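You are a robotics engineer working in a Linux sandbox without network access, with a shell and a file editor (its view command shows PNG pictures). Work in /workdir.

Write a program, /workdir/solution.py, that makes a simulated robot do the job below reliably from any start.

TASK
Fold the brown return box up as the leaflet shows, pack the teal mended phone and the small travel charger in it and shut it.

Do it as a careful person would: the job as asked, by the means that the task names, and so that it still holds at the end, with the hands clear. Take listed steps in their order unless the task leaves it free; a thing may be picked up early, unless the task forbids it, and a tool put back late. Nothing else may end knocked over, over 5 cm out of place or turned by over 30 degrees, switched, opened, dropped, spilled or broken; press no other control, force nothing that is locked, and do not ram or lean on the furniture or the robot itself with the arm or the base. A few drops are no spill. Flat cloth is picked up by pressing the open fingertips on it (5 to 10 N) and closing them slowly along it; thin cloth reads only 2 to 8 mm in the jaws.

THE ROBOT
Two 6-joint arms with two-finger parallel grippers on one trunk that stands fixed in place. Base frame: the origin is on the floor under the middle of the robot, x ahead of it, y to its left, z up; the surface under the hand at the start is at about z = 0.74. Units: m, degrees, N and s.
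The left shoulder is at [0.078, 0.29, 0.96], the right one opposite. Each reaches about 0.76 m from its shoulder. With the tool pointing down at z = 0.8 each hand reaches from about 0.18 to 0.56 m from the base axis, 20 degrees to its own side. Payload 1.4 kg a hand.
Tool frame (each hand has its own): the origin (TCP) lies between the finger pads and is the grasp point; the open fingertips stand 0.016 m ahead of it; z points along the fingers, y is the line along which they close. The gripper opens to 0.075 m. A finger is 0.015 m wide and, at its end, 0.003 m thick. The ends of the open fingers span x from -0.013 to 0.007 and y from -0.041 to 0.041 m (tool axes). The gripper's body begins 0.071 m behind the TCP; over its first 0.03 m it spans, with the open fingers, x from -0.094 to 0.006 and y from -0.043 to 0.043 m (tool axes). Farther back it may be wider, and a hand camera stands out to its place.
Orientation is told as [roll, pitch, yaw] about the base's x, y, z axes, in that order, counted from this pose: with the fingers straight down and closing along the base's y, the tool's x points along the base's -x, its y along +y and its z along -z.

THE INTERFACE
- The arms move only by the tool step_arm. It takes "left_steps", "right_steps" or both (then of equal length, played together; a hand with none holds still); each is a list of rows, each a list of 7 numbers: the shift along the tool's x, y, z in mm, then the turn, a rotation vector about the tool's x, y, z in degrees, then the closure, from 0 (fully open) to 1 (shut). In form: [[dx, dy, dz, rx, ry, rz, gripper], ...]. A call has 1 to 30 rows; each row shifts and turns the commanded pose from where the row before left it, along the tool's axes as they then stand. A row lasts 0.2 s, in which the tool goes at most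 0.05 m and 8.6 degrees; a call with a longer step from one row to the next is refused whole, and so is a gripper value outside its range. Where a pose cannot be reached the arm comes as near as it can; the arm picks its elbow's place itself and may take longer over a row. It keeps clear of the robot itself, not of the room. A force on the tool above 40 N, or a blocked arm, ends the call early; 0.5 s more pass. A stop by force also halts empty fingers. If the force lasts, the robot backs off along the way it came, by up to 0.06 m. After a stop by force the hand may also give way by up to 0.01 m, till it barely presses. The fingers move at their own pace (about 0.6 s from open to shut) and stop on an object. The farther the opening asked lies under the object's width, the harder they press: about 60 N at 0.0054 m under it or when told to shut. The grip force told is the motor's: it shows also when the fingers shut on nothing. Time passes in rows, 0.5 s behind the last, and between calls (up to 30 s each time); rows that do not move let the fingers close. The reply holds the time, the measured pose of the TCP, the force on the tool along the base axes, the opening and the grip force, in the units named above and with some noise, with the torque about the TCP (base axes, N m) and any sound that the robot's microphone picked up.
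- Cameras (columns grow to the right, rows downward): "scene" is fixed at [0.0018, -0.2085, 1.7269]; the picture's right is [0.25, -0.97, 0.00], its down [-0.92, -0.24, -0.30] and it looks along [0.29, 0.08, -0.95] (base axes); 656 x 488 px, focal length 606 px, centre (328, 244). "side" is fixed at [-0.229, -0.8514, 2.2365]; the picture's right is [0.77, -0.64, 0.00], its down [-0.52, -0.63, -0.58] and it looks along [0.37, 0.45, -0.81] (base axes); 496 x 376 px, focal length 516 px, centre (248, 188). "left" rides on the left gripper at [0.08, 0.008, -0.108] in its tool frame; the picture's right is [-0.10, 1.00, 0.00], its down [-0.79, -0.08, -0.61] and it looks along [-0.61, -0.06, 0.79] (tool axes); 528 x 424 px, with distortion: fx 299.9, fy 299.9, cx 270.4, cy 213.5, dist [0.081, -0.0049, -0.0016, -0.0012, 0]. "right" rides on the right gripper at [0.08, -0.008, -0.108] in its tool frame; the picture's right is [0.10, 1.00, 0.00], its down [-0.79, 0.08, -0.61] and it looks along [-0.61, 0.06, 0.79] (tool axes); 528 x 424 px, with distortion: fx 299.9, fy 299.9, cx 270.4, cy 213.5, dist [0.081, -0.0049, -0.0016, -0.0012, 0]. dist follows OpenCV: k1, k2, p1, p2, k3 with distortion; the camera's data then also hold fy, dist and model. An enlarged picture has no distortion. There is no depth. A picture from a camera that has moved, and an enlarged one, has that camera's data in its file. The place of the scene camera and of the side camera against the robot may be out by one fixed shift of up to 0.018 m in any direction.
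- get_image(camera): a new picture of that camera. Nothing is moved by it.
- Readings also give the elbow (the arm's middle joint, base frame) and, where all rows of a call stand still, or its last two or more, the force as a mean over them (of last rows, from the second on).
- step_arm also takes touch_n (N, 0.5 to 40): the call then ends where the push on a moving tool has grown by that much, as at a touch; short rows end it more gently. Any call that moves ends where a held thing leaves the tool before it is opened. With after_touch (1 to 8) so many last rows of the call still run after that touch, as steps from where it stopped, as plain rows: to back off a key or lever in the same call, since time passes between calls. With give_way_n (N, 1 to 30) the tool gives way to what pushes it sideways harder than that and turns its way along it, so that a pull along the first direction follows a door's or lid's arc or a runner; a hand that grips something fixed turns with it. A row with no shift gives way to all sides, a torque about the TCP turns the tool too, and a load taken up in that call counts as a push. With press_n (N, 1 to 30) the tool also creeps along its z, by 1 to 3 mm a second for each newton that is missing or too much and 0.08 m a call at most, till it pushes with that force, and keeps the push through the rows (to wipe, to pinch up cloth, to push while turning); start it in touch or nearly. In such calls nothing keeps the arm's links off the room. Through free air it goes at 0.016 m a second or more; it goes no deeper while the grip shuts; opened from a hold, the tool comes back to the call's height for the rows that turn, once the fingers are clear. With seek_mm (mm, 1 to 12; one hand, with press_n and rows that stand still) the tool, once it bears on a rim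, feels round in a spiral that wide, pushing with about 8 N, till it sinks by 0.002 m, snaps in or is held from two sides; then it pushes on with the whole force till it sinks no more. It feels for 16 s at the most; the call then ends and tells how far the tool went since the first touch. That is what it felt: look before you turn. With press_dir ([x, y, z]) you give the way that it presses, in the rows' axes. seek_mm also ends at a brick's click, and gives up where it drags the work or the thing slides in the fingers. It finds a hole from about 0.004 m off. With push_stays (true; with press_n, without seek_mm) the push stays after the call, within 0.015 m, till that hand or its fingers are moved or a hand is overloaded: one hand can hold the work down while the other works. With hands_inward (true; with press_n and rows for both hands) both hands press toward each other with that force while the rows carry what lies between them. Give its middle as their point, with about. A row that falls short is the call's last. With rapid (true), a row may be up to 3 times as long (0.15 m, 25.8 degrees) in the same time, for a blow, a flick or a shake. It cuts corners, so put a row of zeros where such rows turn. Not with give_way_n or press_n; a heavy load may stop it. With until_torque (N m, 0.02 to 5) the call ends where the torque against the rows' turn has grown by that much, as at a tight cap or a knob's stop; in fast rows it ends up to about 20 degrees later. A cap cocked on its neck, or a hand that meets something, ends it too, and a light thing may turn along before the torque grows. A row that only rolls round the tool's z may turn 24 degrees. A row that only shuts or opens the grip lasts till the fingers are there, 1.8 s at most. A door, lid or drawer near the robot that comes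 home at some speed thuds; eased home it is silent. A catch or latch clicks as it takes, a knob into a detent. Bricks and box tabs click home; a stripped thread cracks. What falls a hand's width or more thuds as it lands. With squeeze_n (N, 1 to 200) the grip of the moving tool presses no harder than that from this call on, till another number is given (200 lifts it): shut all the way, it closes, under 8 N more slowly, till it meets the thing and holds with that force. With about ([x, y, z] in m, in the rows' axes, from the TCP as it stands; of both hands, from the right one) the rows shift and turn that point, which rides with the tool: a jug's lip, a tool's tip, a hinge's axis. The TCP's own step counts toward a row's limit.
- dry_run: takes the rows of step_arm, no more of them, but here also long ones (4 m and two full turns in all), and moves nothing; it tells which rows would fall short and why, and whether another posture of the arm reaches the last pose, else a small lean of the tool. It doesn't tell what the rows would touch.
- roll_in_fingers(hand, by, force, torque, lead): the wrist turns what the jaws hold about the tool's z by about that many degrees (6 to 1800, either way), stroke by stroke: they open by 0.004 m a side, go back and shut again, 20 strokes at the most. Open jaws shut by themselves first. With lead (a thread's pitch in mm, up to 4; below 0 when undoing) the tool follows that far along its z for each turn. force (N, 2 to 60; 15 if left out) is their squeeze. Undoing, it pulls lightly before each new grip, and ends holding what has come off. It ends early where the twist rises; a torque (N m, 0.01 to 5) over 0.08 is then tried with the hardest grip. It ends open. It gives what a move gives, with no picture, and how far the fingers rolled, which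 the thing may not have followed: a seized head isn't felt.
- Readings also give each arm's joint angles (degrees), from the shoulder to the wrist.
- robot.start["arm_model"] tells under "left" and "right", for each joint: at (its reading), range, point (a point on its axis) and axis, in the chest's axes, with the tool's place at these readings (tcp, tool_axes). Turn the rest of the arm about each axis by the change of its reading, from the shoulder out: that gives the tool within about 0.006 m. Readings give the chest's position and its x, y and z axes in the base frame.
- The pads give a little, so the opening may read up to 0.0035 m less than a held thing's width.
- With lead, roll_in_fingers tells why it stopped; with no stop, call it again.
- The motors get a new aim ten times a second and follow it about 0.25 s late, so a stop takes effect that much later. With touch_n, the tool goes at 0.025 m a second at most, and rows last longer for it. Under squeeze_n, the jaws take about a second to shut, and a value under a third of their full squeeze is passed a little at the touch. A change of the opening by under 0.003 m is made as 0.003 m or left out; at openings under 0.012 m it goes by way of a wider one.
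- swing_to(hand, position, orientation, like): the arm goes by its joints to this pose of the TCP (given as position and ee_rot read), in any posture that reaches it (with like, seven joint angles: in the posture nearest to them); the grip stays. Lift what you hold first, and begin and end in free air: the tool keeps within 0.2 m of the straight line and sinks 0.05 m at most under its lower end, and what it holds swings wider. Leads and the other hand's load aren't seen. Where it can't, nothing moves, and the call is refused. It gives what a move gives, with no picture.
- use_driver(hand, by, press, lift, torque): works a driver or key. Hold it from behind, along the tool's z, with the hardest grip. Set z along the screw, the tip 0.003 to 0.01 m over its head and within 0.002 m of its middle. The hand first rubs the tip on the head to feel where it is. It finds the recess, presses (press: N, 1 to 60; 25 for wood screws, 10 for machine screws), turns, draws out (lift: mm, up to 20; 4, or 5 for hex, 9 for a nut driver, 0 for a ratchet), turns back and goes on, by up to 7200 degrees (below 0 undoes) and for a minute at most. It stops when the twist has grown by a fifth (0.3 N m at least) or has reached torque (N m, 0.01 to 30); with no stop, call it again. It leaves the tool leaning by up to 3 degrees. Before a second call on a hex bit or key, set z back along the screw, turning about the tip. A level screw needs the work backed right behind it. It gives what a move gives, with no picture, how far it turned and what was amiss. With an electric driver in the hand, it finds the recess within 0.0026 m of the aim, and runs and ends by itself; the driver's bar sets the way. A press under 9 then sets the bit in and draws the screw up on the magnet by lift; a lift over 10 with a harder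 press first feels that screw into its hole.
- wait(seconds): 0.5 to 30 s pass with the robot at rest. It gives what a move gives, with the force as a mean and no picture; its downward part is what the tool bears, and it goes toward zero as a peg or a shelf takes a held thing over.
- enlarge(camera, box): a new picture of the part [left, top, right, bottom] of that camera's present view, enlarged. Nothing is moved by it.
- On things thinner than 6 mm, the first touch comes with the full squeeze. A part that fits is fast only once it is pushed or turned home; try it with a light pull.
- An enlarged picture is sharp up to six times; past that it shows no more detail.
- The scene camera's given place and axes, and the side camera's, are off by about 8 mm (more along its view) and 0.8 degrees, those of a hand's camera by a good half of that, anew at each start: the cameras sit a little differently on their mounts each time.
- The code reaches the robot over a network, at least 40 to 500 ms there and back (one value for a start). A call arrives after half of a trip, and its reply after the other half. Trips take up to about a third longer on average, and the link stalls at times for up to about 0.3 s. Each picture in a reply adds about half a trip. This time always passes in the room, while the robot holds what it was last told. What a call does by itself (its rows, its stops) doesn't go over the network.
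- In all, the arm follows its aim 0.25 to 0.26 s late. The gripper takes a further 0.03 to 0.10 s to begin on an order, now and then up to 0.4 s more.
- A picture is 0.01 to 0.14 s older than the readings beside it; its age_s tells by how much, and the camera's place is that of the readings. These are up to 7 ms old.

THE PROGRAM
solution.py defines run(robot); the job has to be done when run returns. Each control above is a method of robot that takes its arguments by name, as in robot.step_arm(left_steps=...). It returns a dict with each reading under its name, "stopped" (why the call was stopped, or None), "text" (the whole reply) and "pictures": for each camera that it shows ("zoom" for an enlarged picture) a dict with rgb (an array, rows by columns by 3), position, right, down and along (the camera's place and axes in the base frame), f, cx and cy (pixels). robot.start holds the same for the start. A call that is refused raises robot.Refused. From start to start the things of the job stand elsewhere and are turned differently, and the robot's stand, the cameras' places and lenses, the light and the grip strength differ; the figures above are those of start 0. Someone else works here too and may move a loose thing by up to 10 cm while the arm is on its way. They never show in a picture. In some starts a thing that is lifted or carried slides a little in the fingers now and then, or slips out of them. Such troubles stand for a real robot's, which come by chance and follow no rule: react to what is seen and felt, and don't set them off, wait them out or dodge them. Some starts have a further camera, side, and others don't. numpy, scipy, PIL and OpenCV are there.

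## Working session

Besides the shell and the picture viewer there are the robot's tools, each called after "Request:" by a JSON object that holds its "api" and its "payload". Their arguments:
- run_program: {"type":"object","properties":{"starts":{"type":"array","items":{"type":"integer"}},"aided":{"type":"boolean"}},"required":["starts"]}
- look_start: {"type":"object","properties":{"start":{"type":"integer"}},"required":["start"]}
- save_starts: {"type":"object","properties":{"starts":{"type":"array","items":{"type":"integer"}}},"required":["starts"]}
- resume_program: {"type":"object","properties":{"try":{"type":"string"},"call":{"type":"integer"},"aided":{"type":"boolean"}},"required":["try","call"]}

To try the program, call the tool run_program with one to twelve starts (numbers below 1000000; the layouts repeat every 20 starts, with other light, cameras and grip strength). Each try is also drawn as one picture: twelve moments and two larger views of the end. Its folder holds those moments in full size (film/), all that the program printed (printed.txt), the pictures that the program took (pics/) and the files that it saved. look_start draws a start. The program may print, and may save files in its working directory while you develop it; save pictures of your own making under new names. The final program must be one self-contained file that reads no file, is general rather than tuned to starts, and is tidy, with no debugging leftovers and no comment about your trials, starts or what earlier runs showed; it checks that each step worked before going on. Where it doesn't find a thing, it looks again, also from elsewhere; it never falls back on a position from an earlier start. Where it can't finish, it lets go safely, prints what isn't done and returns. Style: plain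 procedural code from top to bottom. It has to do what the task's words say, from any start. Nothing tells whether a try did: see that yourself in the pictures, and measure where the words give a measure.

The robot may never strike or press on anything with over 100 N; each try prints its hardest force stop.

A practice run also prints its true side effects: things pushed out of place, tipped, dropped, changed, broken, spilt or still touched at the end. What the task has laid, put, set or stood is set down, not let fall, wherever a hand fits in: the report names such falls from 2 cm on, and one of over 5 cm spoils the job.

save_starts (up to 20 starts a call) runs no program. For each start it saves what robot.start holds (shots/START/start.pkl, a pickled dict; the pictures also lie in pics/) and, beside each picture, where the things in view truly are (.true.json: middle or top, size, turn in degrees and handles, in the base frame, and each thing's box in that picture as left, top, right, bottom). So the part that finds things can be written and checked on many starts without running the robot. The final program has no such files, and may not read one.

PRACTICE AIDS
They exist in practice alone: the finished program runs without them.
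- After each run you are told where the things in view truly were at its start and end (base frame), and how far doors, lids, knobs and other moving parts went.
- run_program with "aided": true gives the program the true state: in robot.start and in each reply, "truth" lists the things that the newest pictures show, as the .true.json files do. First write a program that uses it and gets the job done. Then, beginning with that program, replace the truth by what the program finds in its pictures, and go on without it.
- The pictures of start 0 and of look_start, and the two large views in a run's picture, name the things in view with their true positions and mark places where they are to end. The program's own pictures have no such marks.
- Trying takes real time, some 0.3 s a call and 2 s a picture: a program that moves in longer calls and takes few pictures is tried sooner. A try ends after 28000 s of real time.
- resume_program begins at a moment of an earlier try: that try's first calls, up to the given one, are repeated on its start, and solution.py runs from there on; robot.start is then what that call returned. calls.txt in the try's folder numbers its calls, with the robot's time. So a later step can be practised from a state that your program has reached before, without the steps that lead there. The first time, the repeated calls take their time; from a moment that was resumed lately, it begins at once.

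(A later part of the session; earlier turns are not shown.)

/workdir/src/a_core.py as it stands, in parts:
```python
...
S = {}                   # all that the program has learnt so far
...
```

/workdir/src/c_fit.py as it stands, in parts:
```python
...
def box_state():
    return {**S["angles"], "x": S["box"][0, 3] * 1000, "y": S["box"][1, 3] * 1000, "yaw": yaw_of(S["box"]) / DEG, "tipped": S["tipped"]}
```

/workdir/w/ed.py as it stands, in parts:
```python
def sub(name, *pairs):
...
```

```bash
cd /workdir; cat src/c_box.py src/c_fit.py src/d_move.py
```

```text
# ---------------------------------------------------------------- the folding box

# Each panel's parent, the middle of its crease (mm) and the way in which it lies from there.
CREASES = {"front": ("base", (0, -61.6), (0, -1)), "top": ("front", (0, -100.7), (0, -1)), "inner": ("top", (0, -107.7), (0, -1)),
           "back": ("base", (0, 61.6), (0, 1)), "lid": ("back", (0, 100.5), (0, 1)), "flap": ("lid", (0, 213.6), (0, 1))}
SIDES = {"left": -1, "right": 1}
for side, s in SIDES.items():
    CREASES[side + " side"] = ("base", (s * 81.5, 0), (s, 0))
    CREASES[side + " front ear"] = (side + " side", (s * 101.9, -58.1), (0, -1))
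    CREASES[side + " back ear"] = (side + " side", (s * 101.9, 58.1), (0, 1))
    CREASES[side + " wing"] = ("lid", (s * 77, 160), (s, 0))


def other(side):
    return "left" if side == "right" else "right"


def flat_crease(name):
    _, middle, way = CREASES[name]
    return frame(rz(np.arctan2(way[1], way[0])), (middle[0] / 1000, middle[1] / 1000, 0))


def placed(name, box=None, angles=None):
    """The move that takes a panel from the flat blank's axes to where it is in the room."""
    box, angles = S["box"] if box is None else box, S["angles"] if angles is None else angles
    if name == "base":
        return box
    return crease(name, box, angles) @ frame(ry(-angles[name] * DEG)) @ inv(flat_crease(name))


def crease(name, box=None, angles=None):
    """A crease's frame: x where its panel would lie unfolded, y along it, z toward the inside of the box."""
    return placed(CREASES[name][0], box, angles) @ flat_crease(name)


def spot(u, v, z=0.0):
    return carry(S["box"], np.array([u, v, z]) / 1000)


def heading(v):
    return np.arctan2(v[1], v[0]) / DEG


# ---------------------------------------------------------------- seeing the box as it is folded

def mirrored(half):
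    return half + [(-u, v) for u, v in half[::-1]]


PANELS = {"base": mirrored([(81.5, -61.6), (81.5, 61.6)]), "front": mirrored([(83.3, -100.7), (83.3, -61.6)]),
          "top": mirrored([(79, -107.7), (79, -100.7)]), "inner": mirrored([(60.5, -148.3), (75.8, -145.3), (78.7, -107.7)]),
          "back": mirrored([(82, 61.6), (82, 100.5)]), "lid": mirrored([(78.3, 100.5), (78.3, 213.6)]),
          "flap": mirrored([(72.3, 213.6), (60.5, 245.3)])}
for side, s in SIDES.items():
    for part, shape in {"side": [(81.5, -59), (121, -59), (121, 59), (81.5, 59)],
                        "front ear": [(84.8, -109.3), (109.3, -109.3), (119, -89.5), (119, -58.1), (84.8, -58.1)],
                        "back ear": [(85, 58.1), (119, 58.1), (119, 85), (109, 105), (85, 105)],
                        "wing": [(77, 107), (88.3, 111.3), (99, 123), (108.4, 141), (108.4, 195.5), (77, 208.5)]}.items():
        PANELS[f"{side} {part}"] = [(s * u, v) for u, v in shape[::s]]
CORNERS = np.array([shape + shape[-1:] * (6 - len(shape)) for shape in PANELS.values()]) / 1000
SLABS = np.concatenate([np.pad(CORNERS, ((0, 0), (0, 0), (0, 1)), constant_values=z) for z in (-CARD / 2, CARD / 2)], 1)
OUTWARD = (np.roll(CORNERS, -1, 1) - CORNERS)[..., ::-1] * (1, -1)
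HINGES = {name: (flat_crease(name), inv(flat_crease(name))) for name in CREASES}


def ribbon_samples():
    """Points on the cut edges that show the card's flutes, with their normals and their panels' numbers."""
    samples = [(i, point, normal) for i, name in enumerate(PANELS) if " " in name
               for point, normal in zip(*edge_samples(np.array(PANELS[name]) / 1000, 0.003, 0.015)) if normal[0] * np.sign(point[0]) > 0.8]
    owners, points, normals = map(np.array, zip(*samples))
    return owners, np.c_[points, 0 * owners], np.c_[normals, 0 * owners]


RIBBON_PANELS, RIBBON_POINTS, RIBBON_NORMALS = ribbon_samples()


def panel_moves(state):
    """Where each panel is. A tipped box rests on its back wall and lid, with the tray in the air."""
    moves = {"base": lying(state["x"] / 1000, state["y"] / 1000, state["yaw"] * DEG)}
    if state["tipped"]:
        moves["base"] = moves["base"] @ HINGES["back"][0] @ frame(ry(state["back"] * DEG)) @ HINGES["back"][1]
    for name, (parent, _, _) in CREASES.items():
        moves[name] = moves[parent] @ HINGES[name][0] @ frame(ry(-state[name] * DEG)) @ HINGES[name][1]
    return np.array([moves[name] for name in PANELS])


def slab_corners(moves):
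    return SLABS @ moves[:, :3, :3].transpose(0, 2, 1) + moves[:, None, :3, 3]


def silhouette(picture, moves):
    mask = np.zeros(picture["rgb"].shape[:2], np.uint8)
    for spots in np.int32(np.clip(project(picture, slab_corners(moves)), -4000, 4000) * 16):
        cv2.fillConvexPoly(mask, cv2.convexHull(spots), 1, shift=4)
    return mask


def ribbons(picture, moves):
    """Where the cut edges fall in the picture, and how squarely each shows; 0 where a panel hides it."""
    R, eye = moves[:, :3, :3], picture["pose"][:3, 3]
    X = np.einsum("nij,nj->ni", R[RIBBON_PANELS], RIBBON_POINTS) + moves[RIBBON_PANELS, :3, 3]
    facing = np.einsum("nij,nj->ni", R[RIBBON_PANELS], RIBBON_NORMALS) @ unit(eye - X[0])
    start, end = (X - moves[:, None, :3, 3]) @ R, (eye - moves[:, None, :3, 3]) @ R
    share = start[..., 2:] / (start[..., 2:] - end[..., 2:])
    hits = (start + share * (end - start))[..., :2]
    inside = (hits @ OUTWARD.transpose(0, 2, 1) <= (CORNERS * OUTWARD).sum(2)[:, None]).all(2)
    covered = (inside & (share[..., 0] > 1e-4) & (share[..., 0] < 1)).any(0)
    return project(picture, X), np.clip(1.6 * facing - 0.4, 0, 1) * ~covered


def covered_by(picture, shapes):
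    mask = np.zeros(picture["rgb"].shape[:2], np.uint8)
    for shape in shapes:
        cv2.fillConvexPoly(mask, cv2.convexHull(np.int32(np.clip(project(picture, shape), -9000, 9000))), 1)
    return mask > 0


def read_card(picture):
    """Add to a picture its grain (mm per pixel), and how much each pixel looks like card and like a cut edge."""
    grain = 1000 * norm(picture["pose"][:3, 3] - S["box"][:3, 3]) / picture["f"]
    warm = warmth(picture)
    grey = np.percentile(warm[~picture["hidden"]], 25)
    brown = min(np.percentile(warm[~picture["hidden"]], 97), grey + 0.27)      # card in the shade looks browner than the rest
    card = np.clip((warm - (grey + 0.6 * (brown - grey))) / (0.15 * (brown - grey)), -1, 1)
    body = covered_by(picture, [] if "hand" in picture else BODY)
    card = np.where(body & (card < 0), 0.3 * card, card) * ~picture["hidden"]
    light = cv2.GaussianBlur(np.log(picture["rgb"][..., 0].astype(np.float32) + 8), (0, 0), 0.55 / grain)
    slope_x, slope_y = (cv2.Sobel(light, -1, *order, scale=1 / (8 * grain)) for order in ((1, 0), (0, 1)))
    a, b, c = (cv2.GaussianBlur(part, (0, 0), 1.3 / grain) for part in (slope_x ** 2, slope_x * slope_y, slope_y ** 2))
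    flutes = np.sqrt(np.maximum((a + c) / 2 - np.hypot((a - c) / 2, b), 0))
    flutes *= cv2.dilate(np.uint8(card > 0), np.ones((int(6 / grain) | 1,) * 2, np.uint8))
    flutes = np.minimum(flutes / max(np.percentile(flutes[flutes > 0], 98.5), 0.04), 1.3)
    picture.update(grain=grain, card=np.float32(card), flutes=np.float32(flutes), unsure=picture["hidden"] | body)
    return picture


def agreement(pictures, state):
    """How well the box in this state explains the pictures, in square millimetres."""
    moves, total = panel_moves(state), 0.0
    for picture in pictures:
        mask = silhouette(picture, moves)
        spots, facing = ribbons(picture, moves)
        total += cv2.mean(picture["card"], mask)[0] * cv2.countNonZero(mask) * picture["grain"] ** 2
        total += 24 * facing @ np.nan_to_num(sample(picture["flutes"], spots[None])[0] - 0.25)
    return total


def shift_roughly(picture, state, turns):
    """The best place for the box's silhouette anywhere in the picture, turned by one of these angles."""
    step = max(1, round(3 / picture["grain"]))
    card = cv2.blur(picture["card"], (step, step))[::step, ::step]
    size = [2 * n for n in card.shape]
    spectrum, best = np.fft.rfft2(card, size), (-np.inf,)
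    for turn in turns:
        mask = silhouette(picture, panel_moves({**state, "yaw": state["yaw"] + turn}))[::step, ::step]
        scores = np.fft.irfft2(spectrum * np.fft.rfft2(mask, size).conj(), size)
        best = max(best, (scores.max(), turn, np.unravel_index(scores.argmax(), size)))
    shift = step * ((np.array(best[2]) + card.shape) % size - card.shape)[::-1]
    middle = np.array([state["x"], state["y"], 1000 * BOARD_Z + 15]) / 1000
    slopes = project(picture, middle + np.eye(3)[:2] / 1000) - project(picture, middle)
    dx, dy = np.linalg.solve(slopes.T, shift)
    return {**state, "x": state["x"] + dx, "y": state["y"] + dy, "yaw": state["yaw"] + best[1]}


def fit_state(pictures, state, groups):
    """Search each group of creases through all their angles, and polish the pose and all angles in smaller and smaller steps."""
    expected = dict(state)
    searched = {name for group in groups for name in group}
    free = [name for name in CREASES if name in searched or state[name] > 15 and name not in S["caught"]]

    def merit(state):
        return agreement(pictures, state) - sum(min(abs(state[name] - expected[name]), 20) * (1.5 if name in searched else 3) for name in free)

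    def polish(state, steps):
        best = merit(state)
        for step in steps:
            for name in ["x", "y", "yaw"] + free:
                for sense in (1, -1):
                    while True:
                        trial = {**state, name: state[name] + sense * step * {"x": 1, "y": 1, "yaw": 0.5}.get(name, 2)}
                        score = merit(trial)
                        if score <= best or name in CREASES and not 0 <= trial[name] < 125:
                            break
                        state, best = trial, score
        return state

    def slide(state):
        """Change the pose and the lid's angles together, since a shift of the box can pass for a tilt of its lid."""
        names = ["x", "y"] + [name for name in ("back", "lid") if name in free]
        start = np.array([state[name] for name in names])
        for size in (6, -6) if len(names) > 2 else ():
            start = minimize(lambda values: -merit({**state, **dict(zip(names, values))}), start, method="Nelder-Mead",
                             bounds=[(None, None)] * 2 + [(0, 125)] * (len(names) - 2),
                             options=dict(initial_simplex=start + size * np.eye(len(names) + 1, len(names)), xatol=0.3, fatol=5)).x
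        return {**state, **dict(zip(names, start))}

    state = polish(state, (2, 1))
    for group in groups:
        grid = itertools.product(range(0, 116, 3 * len(group) + len(group) // 3 * 5), repeat=len(group))
        state = max([state] + [{**state, **dict(zip(group, angles))} for angles in grid], key=merit)
    return polish(slide(polish(state, (2, 1))), (1, 0.5, 0.5, 0.25))


def outline_match(picture, state):
    """The share of the box's outline that has card just inside and none just outside, and the share that is in view.
    The floor, which shows past the board's near edge, may be as brown as the card."""
    floor = covered_by(picture, [carry(S["edge"], corners((-400, 1000 * S["near"] - 400), (-700, 300), (0,)))])
    mask = silhouette(picture, panel_moves(state))
    inside, outside = (cv2.distanceTransform(m, cv2.DIST_L2, 3) * picture["grain"] for m in (mask, 1 - mask))
    rim, ring = (inside > 3) & (inside < 5.5), (outside > 3) & (outside < 5.5) & ~floor
    seen = ~picture["unsure"]
    wrong = (rim & seen & (picture["card"] < 0)).sum() + (ring & seen & (picture["card"] > 0)).sum()
    return 1 - 2 * wrong / (((rim | ring) & seen).sum() + 1), ((rim | ring) & seen).sum() / ((rim | ring).sum() + 1)


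def box_state():
    return {**S["angles"], "x": S["box"][0, 3] * 1000, "y": S["box"][1, 3] * 1000, "yaw": yaw_of(S["box"]) / DEG, "tipped": S["tipped"]}


# ---------------------------------------------------------------- ways of touching

def finger_corners(depth):
    """Corners of the shut fingers, from their end back to this depth (m)."""
    return np.vstack([corners((-6 - 0.9 * d, 6), (-2.3 - 0.18 * d, 2.3 + 0.18 * d), (-d,)) for d in (0, depth * 1000)])


def touching(R, point, way, depth=0.0):
    """The pose in which the shut fingers, coming along this way, just reach the plane through the point."""
    return frame(R, point - way * ((finger_corners(depth) @ R.T @ way).max() - 0.0007))


def drawn_back(T, distance):
    return T @ frame(p=(0, 0, -distance))


def least_slack(hand, poses):
    return min(slack(hand, T) for T in poses)


def is_clear(hand, poses):
    """Whether the arm can take these poses without meeting the robot's body or the other arm."""
    keys = [poses[i] for i in np.unique(np.linspace(0, len(poses) - 1, 14).astype(int))]
    way = list(np.linspace(S[hand]["aim"], joints_in_range(hand, above(keys[0], 0.16)), 7)) + [joints_for(hand, T) for T in keys]
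    rows = [rows_between(hand, a, b, 1, S[hand]["grip"])[0] for a, b in zip(way, way[1:])]
    text = S["robot"].dry_run(**{hand + "_steps": rows})["text"]
    if max(short_rows(text), default=0) > 6: print("[" + re.findall(r"fall short.*?: (.*?);", text)[0][-14:] + "]", end=" ")  # dev
    return max(short_rows(text), default=0) <= 6


def first_clear(hand, plans, enough, least):
    """The first of these lists of poses that keeps the joints well off their ends, else the one that comes nearest."""
    rated = sorted(((min(least_slack(hand, poses), enough), poses) for poses in plans), key=lambda pair: -pair[0])
    return next((poses for margin, poses in rated if margin > least and is_clear(hand, poses)), None)


def best_of(hand, plans, enough=6):
    poses = first_clear(hand, plans, enough, -1)
    if poses is None:
        raise GiveUp(f"the {hand} hand cannot reach its work")
    return poses


def travel(hand, *stations, grip=None):
    """Go through free air; the wrist turns joint by joint, so that it stays within its range."""
    poses, last = [], tip(hand)
    for T in stations:
        a, b = joints_in_range(hand, last), joints_in_range(hand, T)
        n = int(max(np.abs(b - a).max() / (7 * DEG), norm(T[:3, 3] - last[:3, 3]) / 0.035)) + 1
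        for t in np.arange(1, n + 1) / n:
            P = true_tip(hand, a + t * (b - a))
            poses.append(shifted(P, UP * max(0, last[2, 3] + t * (T[2, 3] - last[2, 3]) - P[2, 3])))
        last = T
    follow(hand, poses, grip=grip)


def above(T, height):
    return shifted(T, UP * max(0, BOARD_Z + height - T[2, 3]))


def come_to(hand, T, grip, height=0.09, within=0.0015):
    """Rise, cross over and come down on T."""
    go(hand, above(tip(hand), height))
    travel(hand, above(T, height), grip=grip)
    go(hand, T, pace=0.02, within=within)


def withdraw(hand, grip=None):
    go(hand, above(tip(hand), 0.16))
    travel(hand, park(hand), grip=grip)
    swing(hand, park(hand))


def pin(hand, point, leans, force=18, brace=(0, 0, 0)):
    """Hold the card down at this point with the shut fingers, braced against a sideways push that is to come."""
    poses = best_of(hand, ([shifted(touching(R, point, -UP), UP * z) for z in (0.008, 0, 0.07)] for R in leans))
    come_to(hand, poses[0], 1.0, 0.07, 0.002)
    forces = np.r_[0, 0, 0, np.linspace(2, force, 6)]
    way = [between(poses[0], poses[1], min(1, (i + 1) / 3)) for i in range(len(forces))]
    press_on(hand, way, [(np.multiply(brace, f / force) - UP * f, None) for f in forces])


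def unpin(hand, away=UP * 0.02):
    T = tip(hand)
    ease_off(hand, [shifted(T, UP * z) for z in (0.001, 0.001, 0.002, 0.003)])
    go(hand, shifted(T, away), pace=0.01)


def turn_by_force(hand, poses, pushes, more, most, drift=lambda: np.zeros(3), hinge=None):
    """Turn a panel with pushes that grow till the crease yields; the path waits for the fingertip.
    Each push is a force and its point; drift tells how far the card has crept. A fingertip that strays from the hinge
    bears toward it. Returns by how much the pushes were raised."""
    points = np.array([point for _, point in pushes])
    own, reached = carry(inv(poses[0]), points[0]), -1
    while more <= most:
        crept = drift()
        i = np.linalg.norm(points + crept - carry(tip(hand), own), axis=1).argmin()
        if S.get("trace") in HANDS: print(i, round(more, 1), end=" "); trace(hand, poses[i])  # dev
        if S.get("trace") == "polar": polar(hand, S["H"], f"{i} {more:.1f} " + str(np.int32(np.round(((tip(hand) - poses[i])[:3, 3] - crept) @ S["H"][:3, :3] * 1000))) + str(np.int32(np.round(crept @ S["H"][:3, :2] * 1000))))  # dev
        if i == len(poses) - 1:
            print("f", round(more, 1), end=" ")  # dev
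            return more
        more, reached = more + 0.7 * (i <= reached), max(i, reached)
        ahead = np.minimum([i + 1, i + 2], len(poses) - 1)
        T = shifted(poses[ahead[1]], crept)
        bearing = np.zeros(3)
        if hinge is not None:
            planned, now = (carry(inv(hinge), point) * (1, 0, 1) for point in (points[i], carry(tip(hand), own) - crept))
            bearing = -hinge[:3, :3] @ unit(now) * np.clip(400 * (norm(now) - norm(planned) - 0.001), 0, 2.5)
        follow(hand, [between(tip(hand), T, 0.5), T],
               [(force + unit(force) * more + bearing, point + crept) for force, point in (pushes[k] for k in ahead)])
    raise GiveUp("a crease does not yield")


def arc(H, R, angles, radii, along=0.0, depth=0.0):
    """Poses of the shut fingers against a panel's outer face as it turns about the crease H, and the face's normals."""
    poses, normals = [], []
    for angle, radius in zip(angles, np.broadcast_to(radii, len(angles))):
        P = H @ frame(ry(-angle * DEG))
        poses.append(touching(R, carry(P, (radius, along, -CARD / 2)), P[:3, 2], depth))
        normals.append(P[:3, 2])
    return poses, normals


def panel_way(H, R, length, peak, righting, along=0.0, rest=41):
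    """Poses and pushes that turn a panel of this length from its rest up to the peak. The hand begins with the axes R and
    rights itself as the panel rises, so that the panel's edge rides on the fingers for as long as it can. Once the tips take
    over, they also bear down, so as not to slide off the edge."""
    poses, pushes = [], []
    for angle in np.linspace(rest - 8, peak, int((peak - rest + 8) / 5)):
        turn = np.clip(angle - 30, 0, righting)
        radius = length * np.interp(angle - righting, (35, 90), (0.56, 0.62))
        (T,), _ = arc(H, rot(-H[:3, 1] * turn * DEG) @ R, [angle], radius, along, length - radius)
        torque = np.interp(angle, (rest - 8, 1.6 * rest, 150), (0.01, 0.095, 0.11))
        ahead = np.interp(angle, (max(righting + 45, 85), max(righting + 60, 105), 140, 170), (5, 18, 18, 0))
        poses.append(T)
        pushes.append((H[:3, :3] @ ry(-(angle + ahead) * DEG) @ UP * torque / np.interp(angle - turn, (45, 60), (length, radius)), T[:3, 3]))
    return poses, pushes


def fold_panel(hand, name, H, R, length, peak, along=0.0):
    """Fold a panel whose edge lies on this hand's shut fingers, while the other hand pins the card beside it.
    A first stroke breaks the crease; the second goes far past the mark, since the card springs back."""
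    pinned = tip(other(hand))
    S["H"] = H  # dev

    def drift():
        return H[:3, 0] * ((tip(other(hand)) - pinned)[:3, 3] @ H[:3, 0])

    if S["angles"][name] < 33:
        first = carry(inv(H), tip(hand)[:3, 3])[0]
        angles = np.arange(8, 66, 5)
        poses, normals = arc(H, R, angles, np.interp(angles, (8, 50), (first, length - 0.012)), along)
        pushes = [(3.5 * unit(n - H[:3, 0] * np.interp(a, (20, 60), (0.3, 0))), T[:3, 3]) for a, n, T in zip(angles, normals, poses)]
        turn_by_force(hand, poses, pushes, 0, 10, drift)
        peek("broken", hand)  # dev
        ease_off(hand, line(tip(hand), drawn_back(tip(hand), 0.04), 0.006))
        low = [touching(R, carry(H, (length + out, along, z)) + drift(), -UP) for out, z in ((0.03, 0.02), (0.012, 0.003), (-0.008, 0.002))]
        go(hand, shifted(tip(hand), H[:3, 0] * 0.02), *low[:2], pace=0.012)
        go(hand, low[2], pace=0.006)
    for righting in (58, 50, 42, 28, 14, 0):
        poses, pushes = panel_way(H, R, length, peak, righting, along, np.clip(S["angles"][name], 41, 80))
        if least_slack(hand, poses) > 3 and is_clear(hand, [shifted(T, -H[:3, 0] * 0.02) for T in poses]):
            break
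    go(hand, shifted(poses[0], drift()), pace=0.01, within=0.003)
    print("r", righting, end=" ")  # dev
    expect({name: 0.53 * peak}, (name,))
    turn_by_force(hand, poses, pushes, 0, 9.2, drift, H)
    print("c", round(drift() @ H[:3, 0] * 1000), end=" ")  # dev
    peek("peak", hand)  # dev
    T = frame(poses[-1][:3, :3], carry(H, (0, along, length + 0.008)) + drift())
    ease_off(hand, line(tip(hand), T, 0.004))
    go(hand, shifted(T, UP * 0.02 + H[:3, 0] * 0.03), pace=0.01)


def leans_of(hand, way, tilts):
    """Tool axes that lean toward this heading with the fingers closing that way, or turned a little from it."""
    return [leaning(way + off, tilt, way + off + (90 if hand == "left" else -90))
            for tilt in tilts for off in (0, -15, 15, -28)]


def opening(hand):
    """How far a hand has to open to come free: card that is not locked yet springs after the fingers."""
    width = S[hand]["width"]
    if width < 0.001:
        return 0.0
    return width + 0.014 if "front" in S["caught"] and S[hand]["grip"] == 1 else max(width + 0.014, 0.055)


def clear_hands():
    """Take the load off both hands, let go of the box and park them; the hand that pins it goes last."""
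    busy = [hand for hand in HANDS if S[hand]["astray"] or norm((tip(hand) - park(hand))[:3, 3]) > 0.03]
    busy.sort(key=lambda hand: norm(S[hand]["load"]))
    letting_go = (lambda hand: ease_off(hand, [tip(hand)] * 2),
                  lambda hand: set_grip(hand, closure(opening(hand)), squeeze_n=200),
                  lambda hand: go(hand, drawn_back(tip(hand), 0.075), pace=0.012),
                  lambda hand: go(hand, shifted(above(tip(hand), 0.12), (max(0, 0.03 - camera_room(tip(hand))), 0, 0)), pace=0.015))
    parking = (withdraw, lambda hand: swing(hand, park(hand)))
    for hand, step in [*itertools.product(busy, letting_go), *itertools.product(busy, parking)]:
        try:
            step(hand)
        except (GiveUp, S["robot"].Refused):
            continue


def expect(angles, *groups):
    """Note the angles that a step should leave behind, and which creases have to be searched for afterwards."""
    S["angles"].update(angles)
    S["touched"] += groups or [(name,) for name in angles]


def look_at_box(states, margin):
    X = np.vstack([slab_corners(panel_moves(state)).reshape(-1, 3) for state in states])
    return read_card(look_closely(np.vstack([X + d for d in corners((-margin, margin), (-margin, margin), (0,))])))


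def overlooking(hand, point):
    """A pose from which the hand camera looks down on this point."""
    way = heading(point - ARM_FOOT[hand])
    views = [viewpoint(hand, point, leaning(way + 180, tilt, way + 180), 0.34) for tilt in (0, 10, 20, 30, 40)]
    return max(views, key=lambda T: min(slack(hand, T), 8))


def look_from_above(state, hand):
    T = overlooking(hand, slab_corners(panel_moves(state)).mean((0, 1)))
    travel(hand, T, grip=0.0)
    follow(hand, [T] * 2)
    picture = read_card(look(hand))
    withdraw(hand)
    return picture


def observe(before):
    """Find the box as the last step should have left it, as it was before, or tipped; look farther and from elsewhere if need be."""
    tipped = [{**box_state(), "tipped": True}] * (15 < S["angles"]["back"] < 70)
    guesses, helpers = [box_state(), before] + tipped, []
    for margin, hand in ((25, None), (150, None), (25, "left"), (150, None), (25, "right")):
        picture = look_at_box(guesses, margin)
        if hand and (helpers or outline_match(picture, guesses[0])[0] < 0.9 or outline_match(picture, guesses[0])[1] < 0.7):
            helpers = [look_from_above(guesses[0], hand)]
        turns = range(-24, 25, 3) if margin < 100 else range(-90, 91, 5)
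        pictures = [picture] + helpers * (margin < 100)
        states = [fit_state(pictures, shift_roughly(picture, guess, turns), S["touched"]) for guess in guesses]
        state = max(states, key=lambda state: agreement(pictures, state) + 40 * (state is states[0]))
        match, seen = outline_match(picture, state)
        report(pictures, state, match, seen)  # dev
        if margin < 100 and match > (0.8 if hand == "right" else 0.87) and (seen > 0.7 or helpers):
            S["box"] = lying(state["x"] / 1000, state["y"] / 1000, state["yaw"] * DEG)
            S["angles"], S["touched"] = {name: state[name] for name in CREASES}, []
            S["tipped"] = state["tipped"] and state["back"] > 12
            return
        guesses = [{**guess, "x": state["x"], "y": state["y"], "yaw": state["yaw"]} for guess in [state, box_state()] + tipped]
        if margin > 100:
            S["touched"] += [(name,) for name in CREASES if S["angles"][name] > 0 and name not in S["caught"] and (name,) not in S["touched"]]
    raise Unfinished("the box is not to be made out")


def until(what, done, step, tries=5):
    """Do a step and look at the outcome, again where it has not worked. A box that has been left tipped is set level first."""
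    for _ in range(tries):
        if done() and not S["tipped"]:
            return
        before = box_state()
        S["before"] = before  # dev
        try:
            (rock_back if S["tipped"] else step)()
        except (GiveUp, S["robot"].Refused) as trouble:
            print(f"Could not {what} this time: {trouble}")
            clear_hands()
        S["what"] = "".join(what.split()[-2:])  # dev
        observe(before)
        ckpt(str(S["robot"].n))  # dev
    if not done() or S["tipped"]:
        raise Unfinished(f"could not {what}")
```

```bash
cd /workdir; cat src/g_lid.py src/i_run.py src/x.py; sed -n 120,140p src/dev.py; diff -r src src_182
```

```text
def tray_lifted(angle):
    """The move that turns the tray up about the back crease."""
    return crease("back") @ frame(ry(angle * DEG)) @ inv(crease("back"))


def take_front(height, lift=0):
    """Take the finished front wall between the right hand's fingers, in a way that lets them lift it by this angle."""
    holds = (S["box"] @ frame(leaning(180, aside, 180), (along, -0.0581, height)) for along in (0, 0.03, -0.03) for aside in (15, 25, 35, 0))
    hold, _ = best_of("right", ([hold, tray_lifted(lift) @ hold] for hold in holds), 10)
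    come_to("right", hold, closure(0.026))
    set_grip("right", 1.0, rows=5, squeeze_n=30)
    return hold


def release_front():
    ease_off("right", [tip("right")] * 2)
    set_grip("right", closure(0.022), squeeze_n=200)
    withdraw("right")


def raise_back():
    """Break the back crease by lifting the tray while the back wall is pinned, then swing that wall upright with the lid on it.
    The fingertips slide down the lid as it rises, so that the lid's own crease takes little of the bend."""
    hold = take_front(0.02, 12)
    H = crease("back")
    out = heading(H[:3, 0])
    expect({"back": 38}, ("back", "lid"))
    pin("left", spot(22, 75, 1.4), leans_of("left", out, (50, 45)), 22)
    lifts = [tray_lifted(angle) @ hold for angle in np.linspace(0, 25, 12)]
    track("right", lifts, [(UP * min(i, 2), None) for i in range(len(lifts))], most=4)
    peek("broken", "left", "right")  # dev
    ease_off("right", lifts[::-1])
    unpin("left")
    follow("right", lifts[:1] * 3, downward([4] * 3))
    peek("unpinned", "left", "right")  # dev
    angles = np.r_[np.arange(2, 20, 3), np.arange(20, 44, 2), np.arange(44, 105, 4), 104]
    radii = np.interp(angles, (2, 20, 42, 60), (0.172, 0.16, 0.097, 0.082))

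    def plan(R, flatter):
        turns = np.interp(angles, (8, 32, 60, 104), (0, flatter, flatter, 0))
        return [touching(R, carry(H, (0.205, 0, 0.001)), -UP)] + [
            arc(H, rot(H[:3, 1] * turn * DEG) @ R, [angle], radius)[0][0] for angle, radius, turn in zip(angles, radii, turns)]

    start, *poses = best_of("left", (plan(R, flatter) for flatter in (16, 8) for R in leans_of("left", out, (52, 45))))
    come_to("left", start, 1.0)
    go("left", poses[0], pace=0.008)
    follow("left", poses[1:], rest=2)
    peek("back up", "left", "right")  # dev
    follow("left", poses[:9:-1])
    go("left", drawn_back(tip("left"), 0.06))
    release_front()
    withdraw("left")


def crease_flat(name, folder, pin_at, along, turns, peak):
    """Rock the box onto its lid, so that a wing or the flap comes down on one hand's fingertips, and fold that flat.
    The other hand pins the lid at a distance from the back crease."""
    pinner, sense = other(folder), -SIDES[folder]
    H = crease(name, angles={**S["angles"], "back": 0, "lid": 0})
    along *= np.sign(H[:3, 1] @ S["box"][:3, 1])
    out = heading(H[:3, 0])

    def plan(R):
        under = touching(R, carry(H, (0.011, along, -CARD / 2)), -UP)
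        return [shifted(drawn_back(under, 0.03), H[:3, 0] * 0.01), under] + panel_way(H, R, 0.0315, peak, 22, along)[0]

    start, under, *_ = best_of(folder, (plan(leaning(out + off, 50, out + off + sense * camera)) for off in turns for camera in (95, 80, 65)), 3)
    come_to(folder, start, 1.0, 0.14, 0.004)
    go(folder, under, pace=0.012, within=0.0015)

    def rocking(R):
        panels = [crease("back") @ frame(ry(-angle * DEG)) for angle in np.linspace(S["angles"]["back"] + 14, 0, 16)]
        return [touching(R, carry(P, (pin_at, 0, CARD / 2)), -P[:3, 2]) for P in panels]

    rock = best_of(pinner, map(rocking, leans_of(pinner, out + 180, (31, 36))), 3)
    come_to(pinner, rock[0], 1.0, 0.14)
    forces = np.r_[np.zeros(len(rock) - 3), np.linspace(1, 20, 8)]
    try:
        press_on(pinner, rock + rock[-1:] * 5, [(-UP * f + H[:3, 0] * min(f, 2), None) for f in forces])
        peek("rocked", folder, pinner)  # dev
        slid = H[:3, 0] * 0.002 - UP * 0.0015 * (name != "flap")
        expect({}, ("back", "lid"), (name,))
        fold_panel(folder, name, shifted(H, slid), under[:3, :3], 0.0315, peak, along)
        unpin(pinner)
        follow(pinner, rock[-5::-1])
        for hand in (pinner, folder):
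            withdraw(hand)
    finally:
        clear_hands()
        rock_back()


def rock_back():
    """The box may stay on its lid: nudge the tray's front down. A box that lies level is not touched."""
    hinge = S["box"] @ frame(p=(0, 0.0616, 0))
    way = [carry(hinge @ frame(rx(-tilt * DEG)), (0, -0.126, 0.016)) for tilt in np.linspace(58, 24, 9)]
    way += [way[-1] - S["box"][:3, 1] * out for out in (0.008, 0.016, 0.024, 0.032)]
    for hand in HANDS[::-1] if S["box"][1, 3] < 0.02 or abs(yaw_of(S["box"])) < 45 * DEG else HANDS:
        home = heading(ARM_FOOT[hand] - way[-1])
        poses = first_clear(hand, ([frame(leaning(home, tilt, home), point) for point in way] for tilt in (0, 10, 20, 30, 38)), 6, -1)
        if poses is not None:
            break
    else:
        raise GiveUp("neither hand can reach the tray's front")
    S["tipped"] = False
    come_to(hand, poses[0], 1.0, 0.16, 0.004)
    peek("rock1", hand)  # dev
    follow(hand, poses[1:], rest=1)
    peek("rock2", hand)  # dev
    withdraw(hand)


def on_corner(back, lid, lean, width, depth):
    """The left hand's pose astride the lid's front corner, with its rear fingertip this far down the lid's outer face."""
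    P = placed("lid", angles={"back": back, "lid": lid})
    rear = heading(S["box"][:3, 1])
    R = leaning(rear, lean, rear + 90) @ ry(-np.interp(lean, (-30, 50), (22, 10)) * DEG)
    return frame(R, carry(P, (0.01, 0.215 - depth, -CARD / 2 - 0.0005)) - R[:, 1] * np.sign(R[:, 1] @ S["box"][:3, 1]) * width / 2)


def lid_way(keys, counts):
    """Each key holds the back wall's and the lid's crease angles, the hand's lean, its opening and depth (mm), and its push."""
    rows = np.vstack([keys[:1]] + [np.linspace(a, b, n + 1)[1:] for a, b, n in zip(keys, keys[1:], counts)])
    return ([on_corner(*row[:3], *row[3:5] / 1000) for row in rows], [(in_section(row[5:]), None) for row in rows],
            [closure(row[3] / 1000) for row in rows])


def lid_station():
    return station(-6 - yaw_of(S["edge"]) / DEG, 0.35, 0.05, np.clip(S["edge"][1, 3] - 0.11, 0.07, 0.215))


def lead_lid(keys, counts, extra):
    poses, pushes, grips = lid_way(keys, counts)
    return track("left", poses[1:], pushes[1:], grips=grips[1:], most=4, extra=extra)


def shut_lid():
    """Stand the lid upright, span it and its flap with the fingers so that the flap is bent well in, and swing it down like that."""
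    upright, low = (89, 15, 45, 36, 21, -1.5, -2), (84, 70, -1, 45, 50, 0, -3)
    take_front(0.026)
    poses, pushes, grips = lid_way([(30, 3, 52, 50, 12, 0, 0), (42, 5, 52, 50, 12, 0, 0), (70, 8, 52, 49, 12, -1.3, 0.5),
                                    (84, 10, 52, 47, 12, -2, -0.5), upright], (3, 7, 4, 3))
    come_to("left", drawn_back(poses[0], 0.03), closure(0.05), 0.16)
    expect({"back": 88, "lid": 92, "flap": 86}, ("back", "lid"))
    extra = track("left", poses, pushes, grips=grips, most=3)
    release_front()
    extra = lead_lid([upright, (88, 22, 45, 55, 50, -1.5, -3), (86, 26, 41, 45, 50, -0.5, -4), (84, 49, 20, 45, 50, 0, -3), low],
                     (9, 6, 6, 6), extra)
    for width in (45, 40, 35):
        tucked = (85, 84, -15, width, 50, 0, -3)
        extra = lead_lid([low, (84, 74, -5, width, 50, 0, -3), tucked], (3, 6), extra)
        print("z", round((tip("left") - S["left"]["goal"])[2, 3] * 1000), end=" ")  # dev
        if (tip("left") - S["left"]["goal"])[2, 3] < 0.006:
            break
        extra = lead_lid([tucked, low], (6,), np.zeros(6))
    else:
        raise GiveUp("the flap does not go in")
    lead_lid([tucked, (87, 85, -5, 52, 48, -0.5, -4), (89, 88, 12, 52, 46, -0.5, -6), (90, 90, 15, 52, 44, -1, -10),
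              (90, 90, 15, 52, 44, -1, -14)], (3, 3, 3, 3), extra)
    T = tip("left")
    ease_off("left", [shifted(T, UP * z) for z in (0.001, 0.001, 0.002, 0.003)])
    go("left", shifted(T, UP * 0.03), pace=0.006)
    peek("let go", "left")  # dev
    withdraw("left")


# ---------------------------------------------------------------- the job

def bent(name, least):
    return lambda: S["angles"][name] >= least


def inner_side():
    """The side that lies on the board while the blank lies along its left edge."""
    return "right" if yaw_of(S["box"]) < 0 else "left"


def is_by_edge(goal):
    off = inv(goal) @ S["box"]
    return abs(off[0, 3]) < 0.017 and abs(off[1, 3]) < 0.03 and abs(yaw_of(off)) < 10 * DEG


def lay_by_edge():
    goal = side_station(inner_side())
    move = slide_box if max(S["angles"][side + " side"] for side in SIDES) > 45 else drag_by_slot
    until("lay the blank by the board's edge", lambda: is_by_edge(goal), lambda: move(goal))


def first_side():
    if S["angles"][inner_side() + " side"] < 20:
        lay_by_edge()
    raise_inner_side(inner_side())


def second_side():
    side = other(inner_side())
    if S["angles"][side + " side"] < 20 and carry(inv(S["edge"]), crease(side + " side")[:3, 3])[1] < -0.015:
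        lay_by_edge()
    if S["angles"][side + " side"] > 20 and S["box"][1, 3] > 0.21:
        bring_box(shifted(S["box"], S["edge"][:3, 1] * (0.18 - S["box"][1, 3])), 0.02, 10)
    raise_outer_side(side)


def front_station():
    return station(0, 0.385, 0.05, max(0.072, S["edge"][1, 3] - 0.17))


def in_the_way():
    """The loose things that lie where the right hand has to come under the box's front."""
    places = {name: carry(inv(front_station()), S[name][:3, 3]) for name in SIZES if name in S}
    return [name for name, (u, v, _) in places.items() if u < 0.06 and v > -0.26]


def make_room():
    locate_things()
    for name in in_the_way():
        shift_thing(name)


def ears():
    bring_box(front_station(), 0.02, 8)
    fold_ears()


def front():
    make_room()
    bring_box(front_station(), 0.015, 5)
    fold_front()


def back():
    bring_box(station(0, 0.345, 0.045, max(0.175, S["edge"][1, 3] - 0.09)), 0.015, 6)
    raise_back()


def flap():
    bring_box(station(0, 0.345, 0.045, max(0.18, S["edge"][1, 3] - 0.09)), 0.02, 10)
    crease_flat("flap", "left", 0.102, 0, (0, -12, -24), 116)


def wing(side):
    """The lid points toward the robot; where it juts over the board's near edge, the hands work nearer to the tray."""
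    beyond = min(0.195, 0.56 - S["near"])
    bring_box(station(90 - yaw_of(S["edge"]) / DEG, 0.48, beyond, np.clip(S["edge"][1, 3] - 0.14, 0.13, 0.17)), 0.014, 5)
    nearer = np.clip(S["near"] + 0.185 - 0.4 - carry(inv(S["edge"]), S["box"][:3, 3])[0], 0, 0.018)
    crease_flat(side + " wing", other(side), 0.114 - nearer, 0.006 - nearer, (0, -4 * SIDES[side]), 168)


def unpacked():
    return [name for name in SIZES if not is_packed(name)]


def pack_next():
    bring_box(lid_station(), 0.02, 8)
    locate_things()
    if unpacked():
        pack(unpacked()[0])
        locate_things()


def lid():
    bring_box(lid_station(), 0.02, 8)
    shut_lid()


STEPS = [
    ("make room for the box", lambda: "charger" in S and not in_the_way(), make_room),
    ("raise the first side", lambda: S["angles"][inner_side() + " side"] > 60, first_side),
    ("raise the second side", lambda: S["angles"][other(inner_side()) + " side"] > 66, second_side),
    ("fold in the ears", lambda: not open_ears(), ears),
    ("fold the front wall", bent("front", 84), front),
    ("press home the tabs", lambda: "front" in S["caught"], press_front_again),
    ("raise the back wall", lambda: S["angles"]["back"] + min(S["angles"]["lid"] / 2, 10) > 29, back),
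    ("fold the lid's flap", bent("flap", 39), flap),
    ("fold the left wing", bent("left wing", 78), lambda: wing("left")),
    ("fold the right wing", bent("right wing", 78), lambda: wing("right")),
    ("pack the phone", lambda: is_packed("phone"), pack_next),
    ("pack the charger", lambda: not unpacked(), pack_next),
    ("shut the lid", lambda: S["angles"]["back"] + S["angles"]["lid"] > 173, lid)]


def run(robot):
    robot = Counted(robot)  # dev
    begin(robot)
    steps = list(STEPS)
    try:
        get_bearings()
        setup()  # dev
        while steps:
            S["trace"] = S.get("traces", {}).get(steps[0][0])  # dev
            until(*steps[0])
            steps.pop(0)
        print("The box is folded, packed and shut.")
    except (GiveUp, Unfinished, robot.Refused) as trouble:
        clear_hands()
        print(f"Stopped: {trouble}. Not done: {', '.join(what for what, _, _ in steps)}.")


real_rock_back = rock_back


def rock_back():
    if S["tipped"] or S.get("blind"):
        print("ROCK", end=" ")
        real_rock_back()
        S["blind"] = True
    return inbox_(np.linalg.solve(J, STIFFNESS * (S[hand]["aim"] - q))[:3] / 1000 + S["box"][:3, 3])


def extra():
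    return [l for l in S["reply"]["text"].splitlines() if not l.startswith(("left", "right", "chest", "time"))]


def abbr(k):
    return k.replace("left ", "L").replace("right ", "R").replace(" ear", "E").replace("front", "fr").replace("back", "bk")


def report(pictures, state, match, seen):
    t = truth()
    n = S["robot"].n
    line = f"{n} {str(S.get('what'))[:6]}" + f" m{match * 100:.0f}/{seen * 100:.0f}" * int(match < 0.96 or seen < 0.75) + f" {state['x']:.0f},{state['y']:.0f},{state['yaw']:.0f}"
    line += " TIPPED" * state["tipped"]
    if "box" in t and "gauge" in S:
        T = S["gauge"] @ lying(*t["box"]["centre"][:2], t["box"]["yaw"] * DEG)
        e = np.array([state['x'] - T[0, 3] * 1000, state['y'] - T[1, 3] * 1000, wrap(state['yaw'] * DEG - yaw_of(T)) / DEG])
        if np.abs(e).max() > 1.6: line += f" ERR {e}"
        if t["box"]["tilt"]: line += f" TILT {t['box']['tilt']}"
diff -r src/a_core.py src_182/a_core.py
412c412
<     S.update(robot=robot, clicks=0, scene_fix=np.zeros(6), calibrated=False, tipped=False, missed=np.zeros(2))
---
>     S.update(robot=robot, clicks=0, scene_fix=np.zeros(6), calibrated=False, missed=np.zeros(2))
diff -r src/c_fit.py src_182/c_fit.py
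37d36
<     """Where each panel is. A tipped box rests on its back wall and lid, with the tray in the air."""
39,40d37
<     if state["tipped"]:
<         moves["base"] = moves["base"] @ HINGES["back"][0] @ frame(ry(state["back"] * DEG)) @ HINGES["back"][1]
176c173
<     return {**S["angles"], "x": S["box"][0, 3] * 1000, "y": S["box"][1, 3] * 1000, "yaw": yaw_of(S["box"]) / DEG, "tipped": S["tipped"]}
---
>     return {**S["angles"], "x": S["box"][0, 3] * 1000, "y": S["box"][1, 3] * 1000, "yaw": yaw_of(S["box"]) / DEG}
diff -r src/d_move.py src_182/d_move.py
236,238c236,237
<     """Find the box as the last step should have left it, as it was before, or tipped; look farther and from elsewhere if need be."""
<     tipped = [{**box_state(), "tipped": True}] * (15 < S["angles"]["back"] < 70)
<     guesses, helpers = [box_state(), before] + tipped, []
---
>     """Find the box as the last step should have left it, or as it was before; look farther and from elsewhere if need be."""
>     guesses, helpers = [box_state(), before], []
252d250
<             S["tipped"] = state["tipped"] and state["back"] > 12
254c252
<         guesses = [{**guess, "x": state["x"], "y": state["y"], "yaw": state["yaw"]} for guess in [state, box_state()] + tipped]
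---
>         guesses = [{**guess, "x": state["x"], "y": state["y"], "yaw": state["yaw"]} for guess in [state] + guesses[:1]]
261c259
<     """Do a step and look at the outcome, again where it has not worked. A box that has been left tipped is set level first."""
---
>     """Do a step and look at the outcome, again where it has not worked."""
263c261
<         if done() and not S["tipped"]:
---
>         if done():
268c266
<             (rock_back if S["tipped"] else step)()
---
>             step()
275c273
<     if not done() or S["tipped"]:
---
>     if not done():
diff -r src/dev.py src_182/dev.py
33c33
<     S.setdefault("missed", np.zeros(2)); S.setdefault("tipped", False)
---
>     S.setdefault("missed", np.zeros(2))
135d134
<     line += " TIPPED" * state["tipped"]
diff -r src/g_lid.py src_182/g_lid.py
100,107c100,102
<     for hand in HANDS[::-1] if S["box"][1, 3] < 0.02 or abs(yaw_of(S["box"])) < 45 * DEG else HANDS:
<         home = heading(ARM_FOOT[hand] - way[-1])
<         poses = first_clear(hand, ([frame(leaning(home, tilt, home), point) for point in way] for tilt in (0, 10, 20, 30, 38)), 6, -1)
<         if poses is not None:
<             break
<     else:
<         raise GiveUp("neither hand can reach the tray's front")
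<     S["tipped"] = False
---
>     hand = "right" if S["box"][1, 3] < 0.05 or abs(yaw_of(S["box"])) < 45 * DEG else "left"
>     home = heading(ARM_FOOT[hand] - way[-1])
>     poses = best_of(hand, ([frame(leaning(home, tilt, home), point) for point in way] for tilt in (0, 10, 20, 30)))
diff -r src/x.py src_182/x.py
3c3,8
< real_rock_back = rock_back
---
> def run(robot):
>     begin(Counted(robot))
>     get_bearings()
>     gauge()
>     ckpt("cal")
>     far()
6,10c11,45
< def rock_back():
<     if S["tipped"] or S.get("blind"):
<         print("ROCK", end=" ")
<         real_rock_back()
<         S["blind"] = True
---
> def far():
>     S["peeks"] = ["blocked", "taking", "taken"]
>     S["mute"] = [""]
>     locate_things()
>     home = S["phone"]
>     for k, (dx, turn) in enumerate(((0, 0), (0.018, 0), (0.032, 0))):
>         for _ in range(3):
>             try:
>                 plan = best_of("right", shifting_plans("phone"), 8)
>                 R = S["phone"][:3, :3].T @ plan[1][:3, :3]
>                 print("plan", S["phone"][:2, 3] * 1000, np.arcsin([R[1, 0], R[2, 1], R[2, 0]]) / DEG, round(least_slack("right", plan)))
>                 shift_thing("phone")
>                 print("shifted", S["phone"][:3, 3] * 1000)
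>                 break
>             except GiveUp as e:
>                 print(e, (tip("right") - S["right"]["goal"])[:3, 3] * 1000)
>                 clear_hands()
>                 locate_things()
>         if k == 2: break
>         # put it back, farther out
>         S["peeks"] = []
>         end, = take("phone", shifting_plans)
>         goal = shifted(home, ((0.018, 0.032)[k], 0, 0))
>         T = tip("right"); own = inv(S["phone"]) @ T
>         ends = [goal @ frame(rz(e)) @ own for e in (0, np.pi)]
>         E = min(ends, key=lambda E: norm(rotvec(E[:3, :3].T @ T[:3, :3])))
>         E = frame(ry(-13 * DEG) @ E[:3, :3], E[:3, 3] + UP * 0.004)
>         try:
>             go("right", shifted(T, UP * 0.04), shifted(E, UP * 0.04), pace=0.015, within=0.003)
>             go("right", shifted(E, UP * 0.005), pace=0.01)
>             set_down(E)
>         except GiveUp as e:
>             print("back", e); clear_hands()
>         S["peeks"] = ["blocked", "taking", "taken"]
>         S["phone"] = locate("phone", goal)
```

```bash
cd /workdir; cat > w/e1.py <<'EOF'
from ed import *
sub("d_move.py",
 ('''    tipped = [{**box_state(), "tipped": True}] * (15 < S["angles"]["back"] < 70)
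''','''    tipped = [{**box_state(), "tipped": True}] if 15 < S["angles"]["back"] < 70 else []
'''),
 ('''S["tipped"] = state["tipped"] and state["back"] > 12''','''S["tipped"] = bool(state["tipped"] and state["back"] > 12)'''))
sub("dev.py", ('''" TIPPED" * state["tipped"]''','''" TIPPED" * bool(state["tipped"])'''))
EOF
PYTHONPATH=w python3 w/e1.py; grep -n '\] \* (\|" \* ' src/[a-i]_*.py | head -30; cat w/off.py; cat w/t90.py; ls | head -30; ls runs 2>/dev/null | tail -15
```

```text
src/b_see.py:224:        across = along[:, ::-1] * (1, -1) / np.maximum(np.linalg.norm(along, axis=1), 1e-9)[:, None]
src/c_fit.py:19:CORNERS = np.array([shape + shape[-1:] * (6 - len(shape)) for shape in PANELS.values()]) / 1000
src/c_fit.py:21:OUTWARD = (np.roll(CORNERS, -1, 1) - CORNERS)[..., ::-1] * (1, -1)
src/c_fit.py:152:                             bounds=[(None, None)] * 2 + [(0, 125)] * (len(names) - 2),
src/d_move.py:150:        return H[:3, 0] * ((tip(other(hand)) - pinned)[:3, 3] @ H[:3, 0])
src/f_fold.py:161:    H = shifted(H, H[:3, 0] * ((tip("left") - pinned)[:3, 3] @ H[:3, 0] - 0.001))
src/f_fold.py:206:        return [above(T, 0.009) for T in [shifted(poses[0], normals[0] * (-0.014, -0.014, 0))] + poses]
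src/f_fold.py:326:    S["box"] = shifted(S["box"], S["box"][:3, 1] * ((tip("left") - S["held"])[:3, 3] @ S["box"][:3, 1]))
src/f_fold.py:371:    follow("left", way + [T] * 3, downward([0] * (len(way) - 1) + [2, 4, 6, 8]), rest=1)
src/h_things.py:89:            before = shifted(put, S["box"][:3, 1] * (-0.075 - SIZES[name][1] / 2 - BERTHS[name]))
src/i_run.py:36:        bring_box(shifted(S["box"], S["edge"][:3, 1] * (0.18 - S["box"][1, 3])), 0.02, 10)
import json,pickle,sys,numpy as np,cv2
for f in ("a_core","b_see","c_box","c_fit","d_move","f_fold","g_lid","h_things","e_cal"): exec(open(f'/workdir/src/{f}.py').read())
np.set_printoptions(suppress=True, precision=1, linewidth=200)
def pic(path):
    p=json.load(open(path+'.json')); p['rgb']=cv2.imread(path+'.png')[...,::-1].copy(); return p
class Fake:
    def __init__(s,n): s.start=pickle.load(open(f'/workdir/shots/{n%20}/start.pkl','rb'))
def handpic(path,hand):
    p=pic(path); T=camera_frame(p)@inv(S[hand]['mount'])@inv(TIP)
    S[hand]['q']=S[hand]['aim']=inverse(hand,T)
    p.update(hand=hand,q=S[hand]['q'],side=0*S[hand]['q'],width=.0749); p['pose']=hand_camera(hand,p['q'],p['side']); p['hidden']=robot_mask(p); return p
def parkall():
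    for h in HANDS: S[h]['q']=S[h]['aim']=joints_for(h,park(h))
def scenepic(path):
    p=pic(path); p['pose']=camera_frame(p)@nudge(S.get('scene_fix',np.zeros(6))); p['hidden']=robot_mask(p); return p
def outline_on(p,T,im=None,c=(0,255,0)):
    im=p['rgb'][...,::-1].copy() if im is None else im
    cv2.polylines(im,[np.int32(project(p,carry(T,np.c_[OUTLINE,0*OUTLINE[:,0]]))*8)],True,c,1,cv2.LINE_AA,3); return im
exec(open('/workdir/w/t32.py').read().split("if __name__")[0])
d='/workdir/runs/182_start1038/pics/'
begin(Fake(98)); parkall()
S['scene']=scenepic(d+'003_scene')
_,S['box']=search_blank(S['scene']); S['spells'].append(S['box'])
use_view(scenepic(d+'004_zoom')); calibrate(); S['calibrated']=True
S['edge'],S['near']=find_board(S['scene']); print(S['box'][:3,3]*1000,S['edge'][:3,3]*1000,yaw_of(S['edge'])/DEG,S['near'])
S['box']=lying(.49,.03,91*DEG)
S['angles'].update({'front':90,'top':90,'inner':90,'left side':90,'right side':90,'left front ear':90,'right front ear':90,'left back ear':90,'right back ear':90,'back':40,'flap':62,'left wing':92})
S['caught']={'front','top','inner','left side','right side','left front ear','right front ear'}
ims=[]
def show(p,st): 
    ims.extend([draw(p,st)])
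for f,tips in (('683_zoom',(0,1)),('752_zoom',(0,1)),('753_zoom',(0,1)),('754_zoom',(0,1))):
  p=read_card(scenepic(d+f))
  for t in tips:
    g={**box_state(),'tipped':t}
    st=fit_state([p],shift_roughly(p,g,range(-24,25,3)),[('back','lid'),('right wing',)])
    print(f,{k:round(st[k]) for k in ('x','y','yaw','back','lid','flap','left wing','right wing','tipped')},np.array(outline_match(p,st))*100,round(agreement([p],st)))
    show(p,st)
  if f=='683_zoom': S['angles']['right wing']=89
mont(ims,'/workdir/w/m.png',4,400,1.0)
for y in (0.0,0.02,0.04,0.08):
  for x in (0.48,0.5):
    S['box']=lying(x,y,90*DEG)
    hinge = S["box"] @ frame(p=(0, 0.0616, 0))
    way = [carry(hinge @ frame(rx(-tilt * DEG)), (0, -0.126, 0.016)) for tilt in np.linspace(58, 24, 9)]
    way += [way[-1] - S["box"][:3, 1] * out for out in (0.008, 0.016, 0.024, 0.032)]
    print(x,y,[[round(least_slack(hand,[frame(leaning(home, tilt, home), point) for point in way])) for tilt in (0,10,20,30,38)] for hand in HANDS for home in [heading(ARM_FOOT[hand] - way[-1])]])
__pycache__
mk.sh
pics
runs
shots
solution.py
src
src_078
src_108
src_122
src_139
src_147
src_154
src_158
src_163
src_164
src_170
src_172
src_177
src_182
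start0
w
182_start1029
182_start1030
182_start1038
183_start1008
183_start1031
183_start1032
183_start1033
183_start1034
183_start1035
183_start1036
183_start1037
183_start1038
183_start1039
183_start1058
183_start98
```

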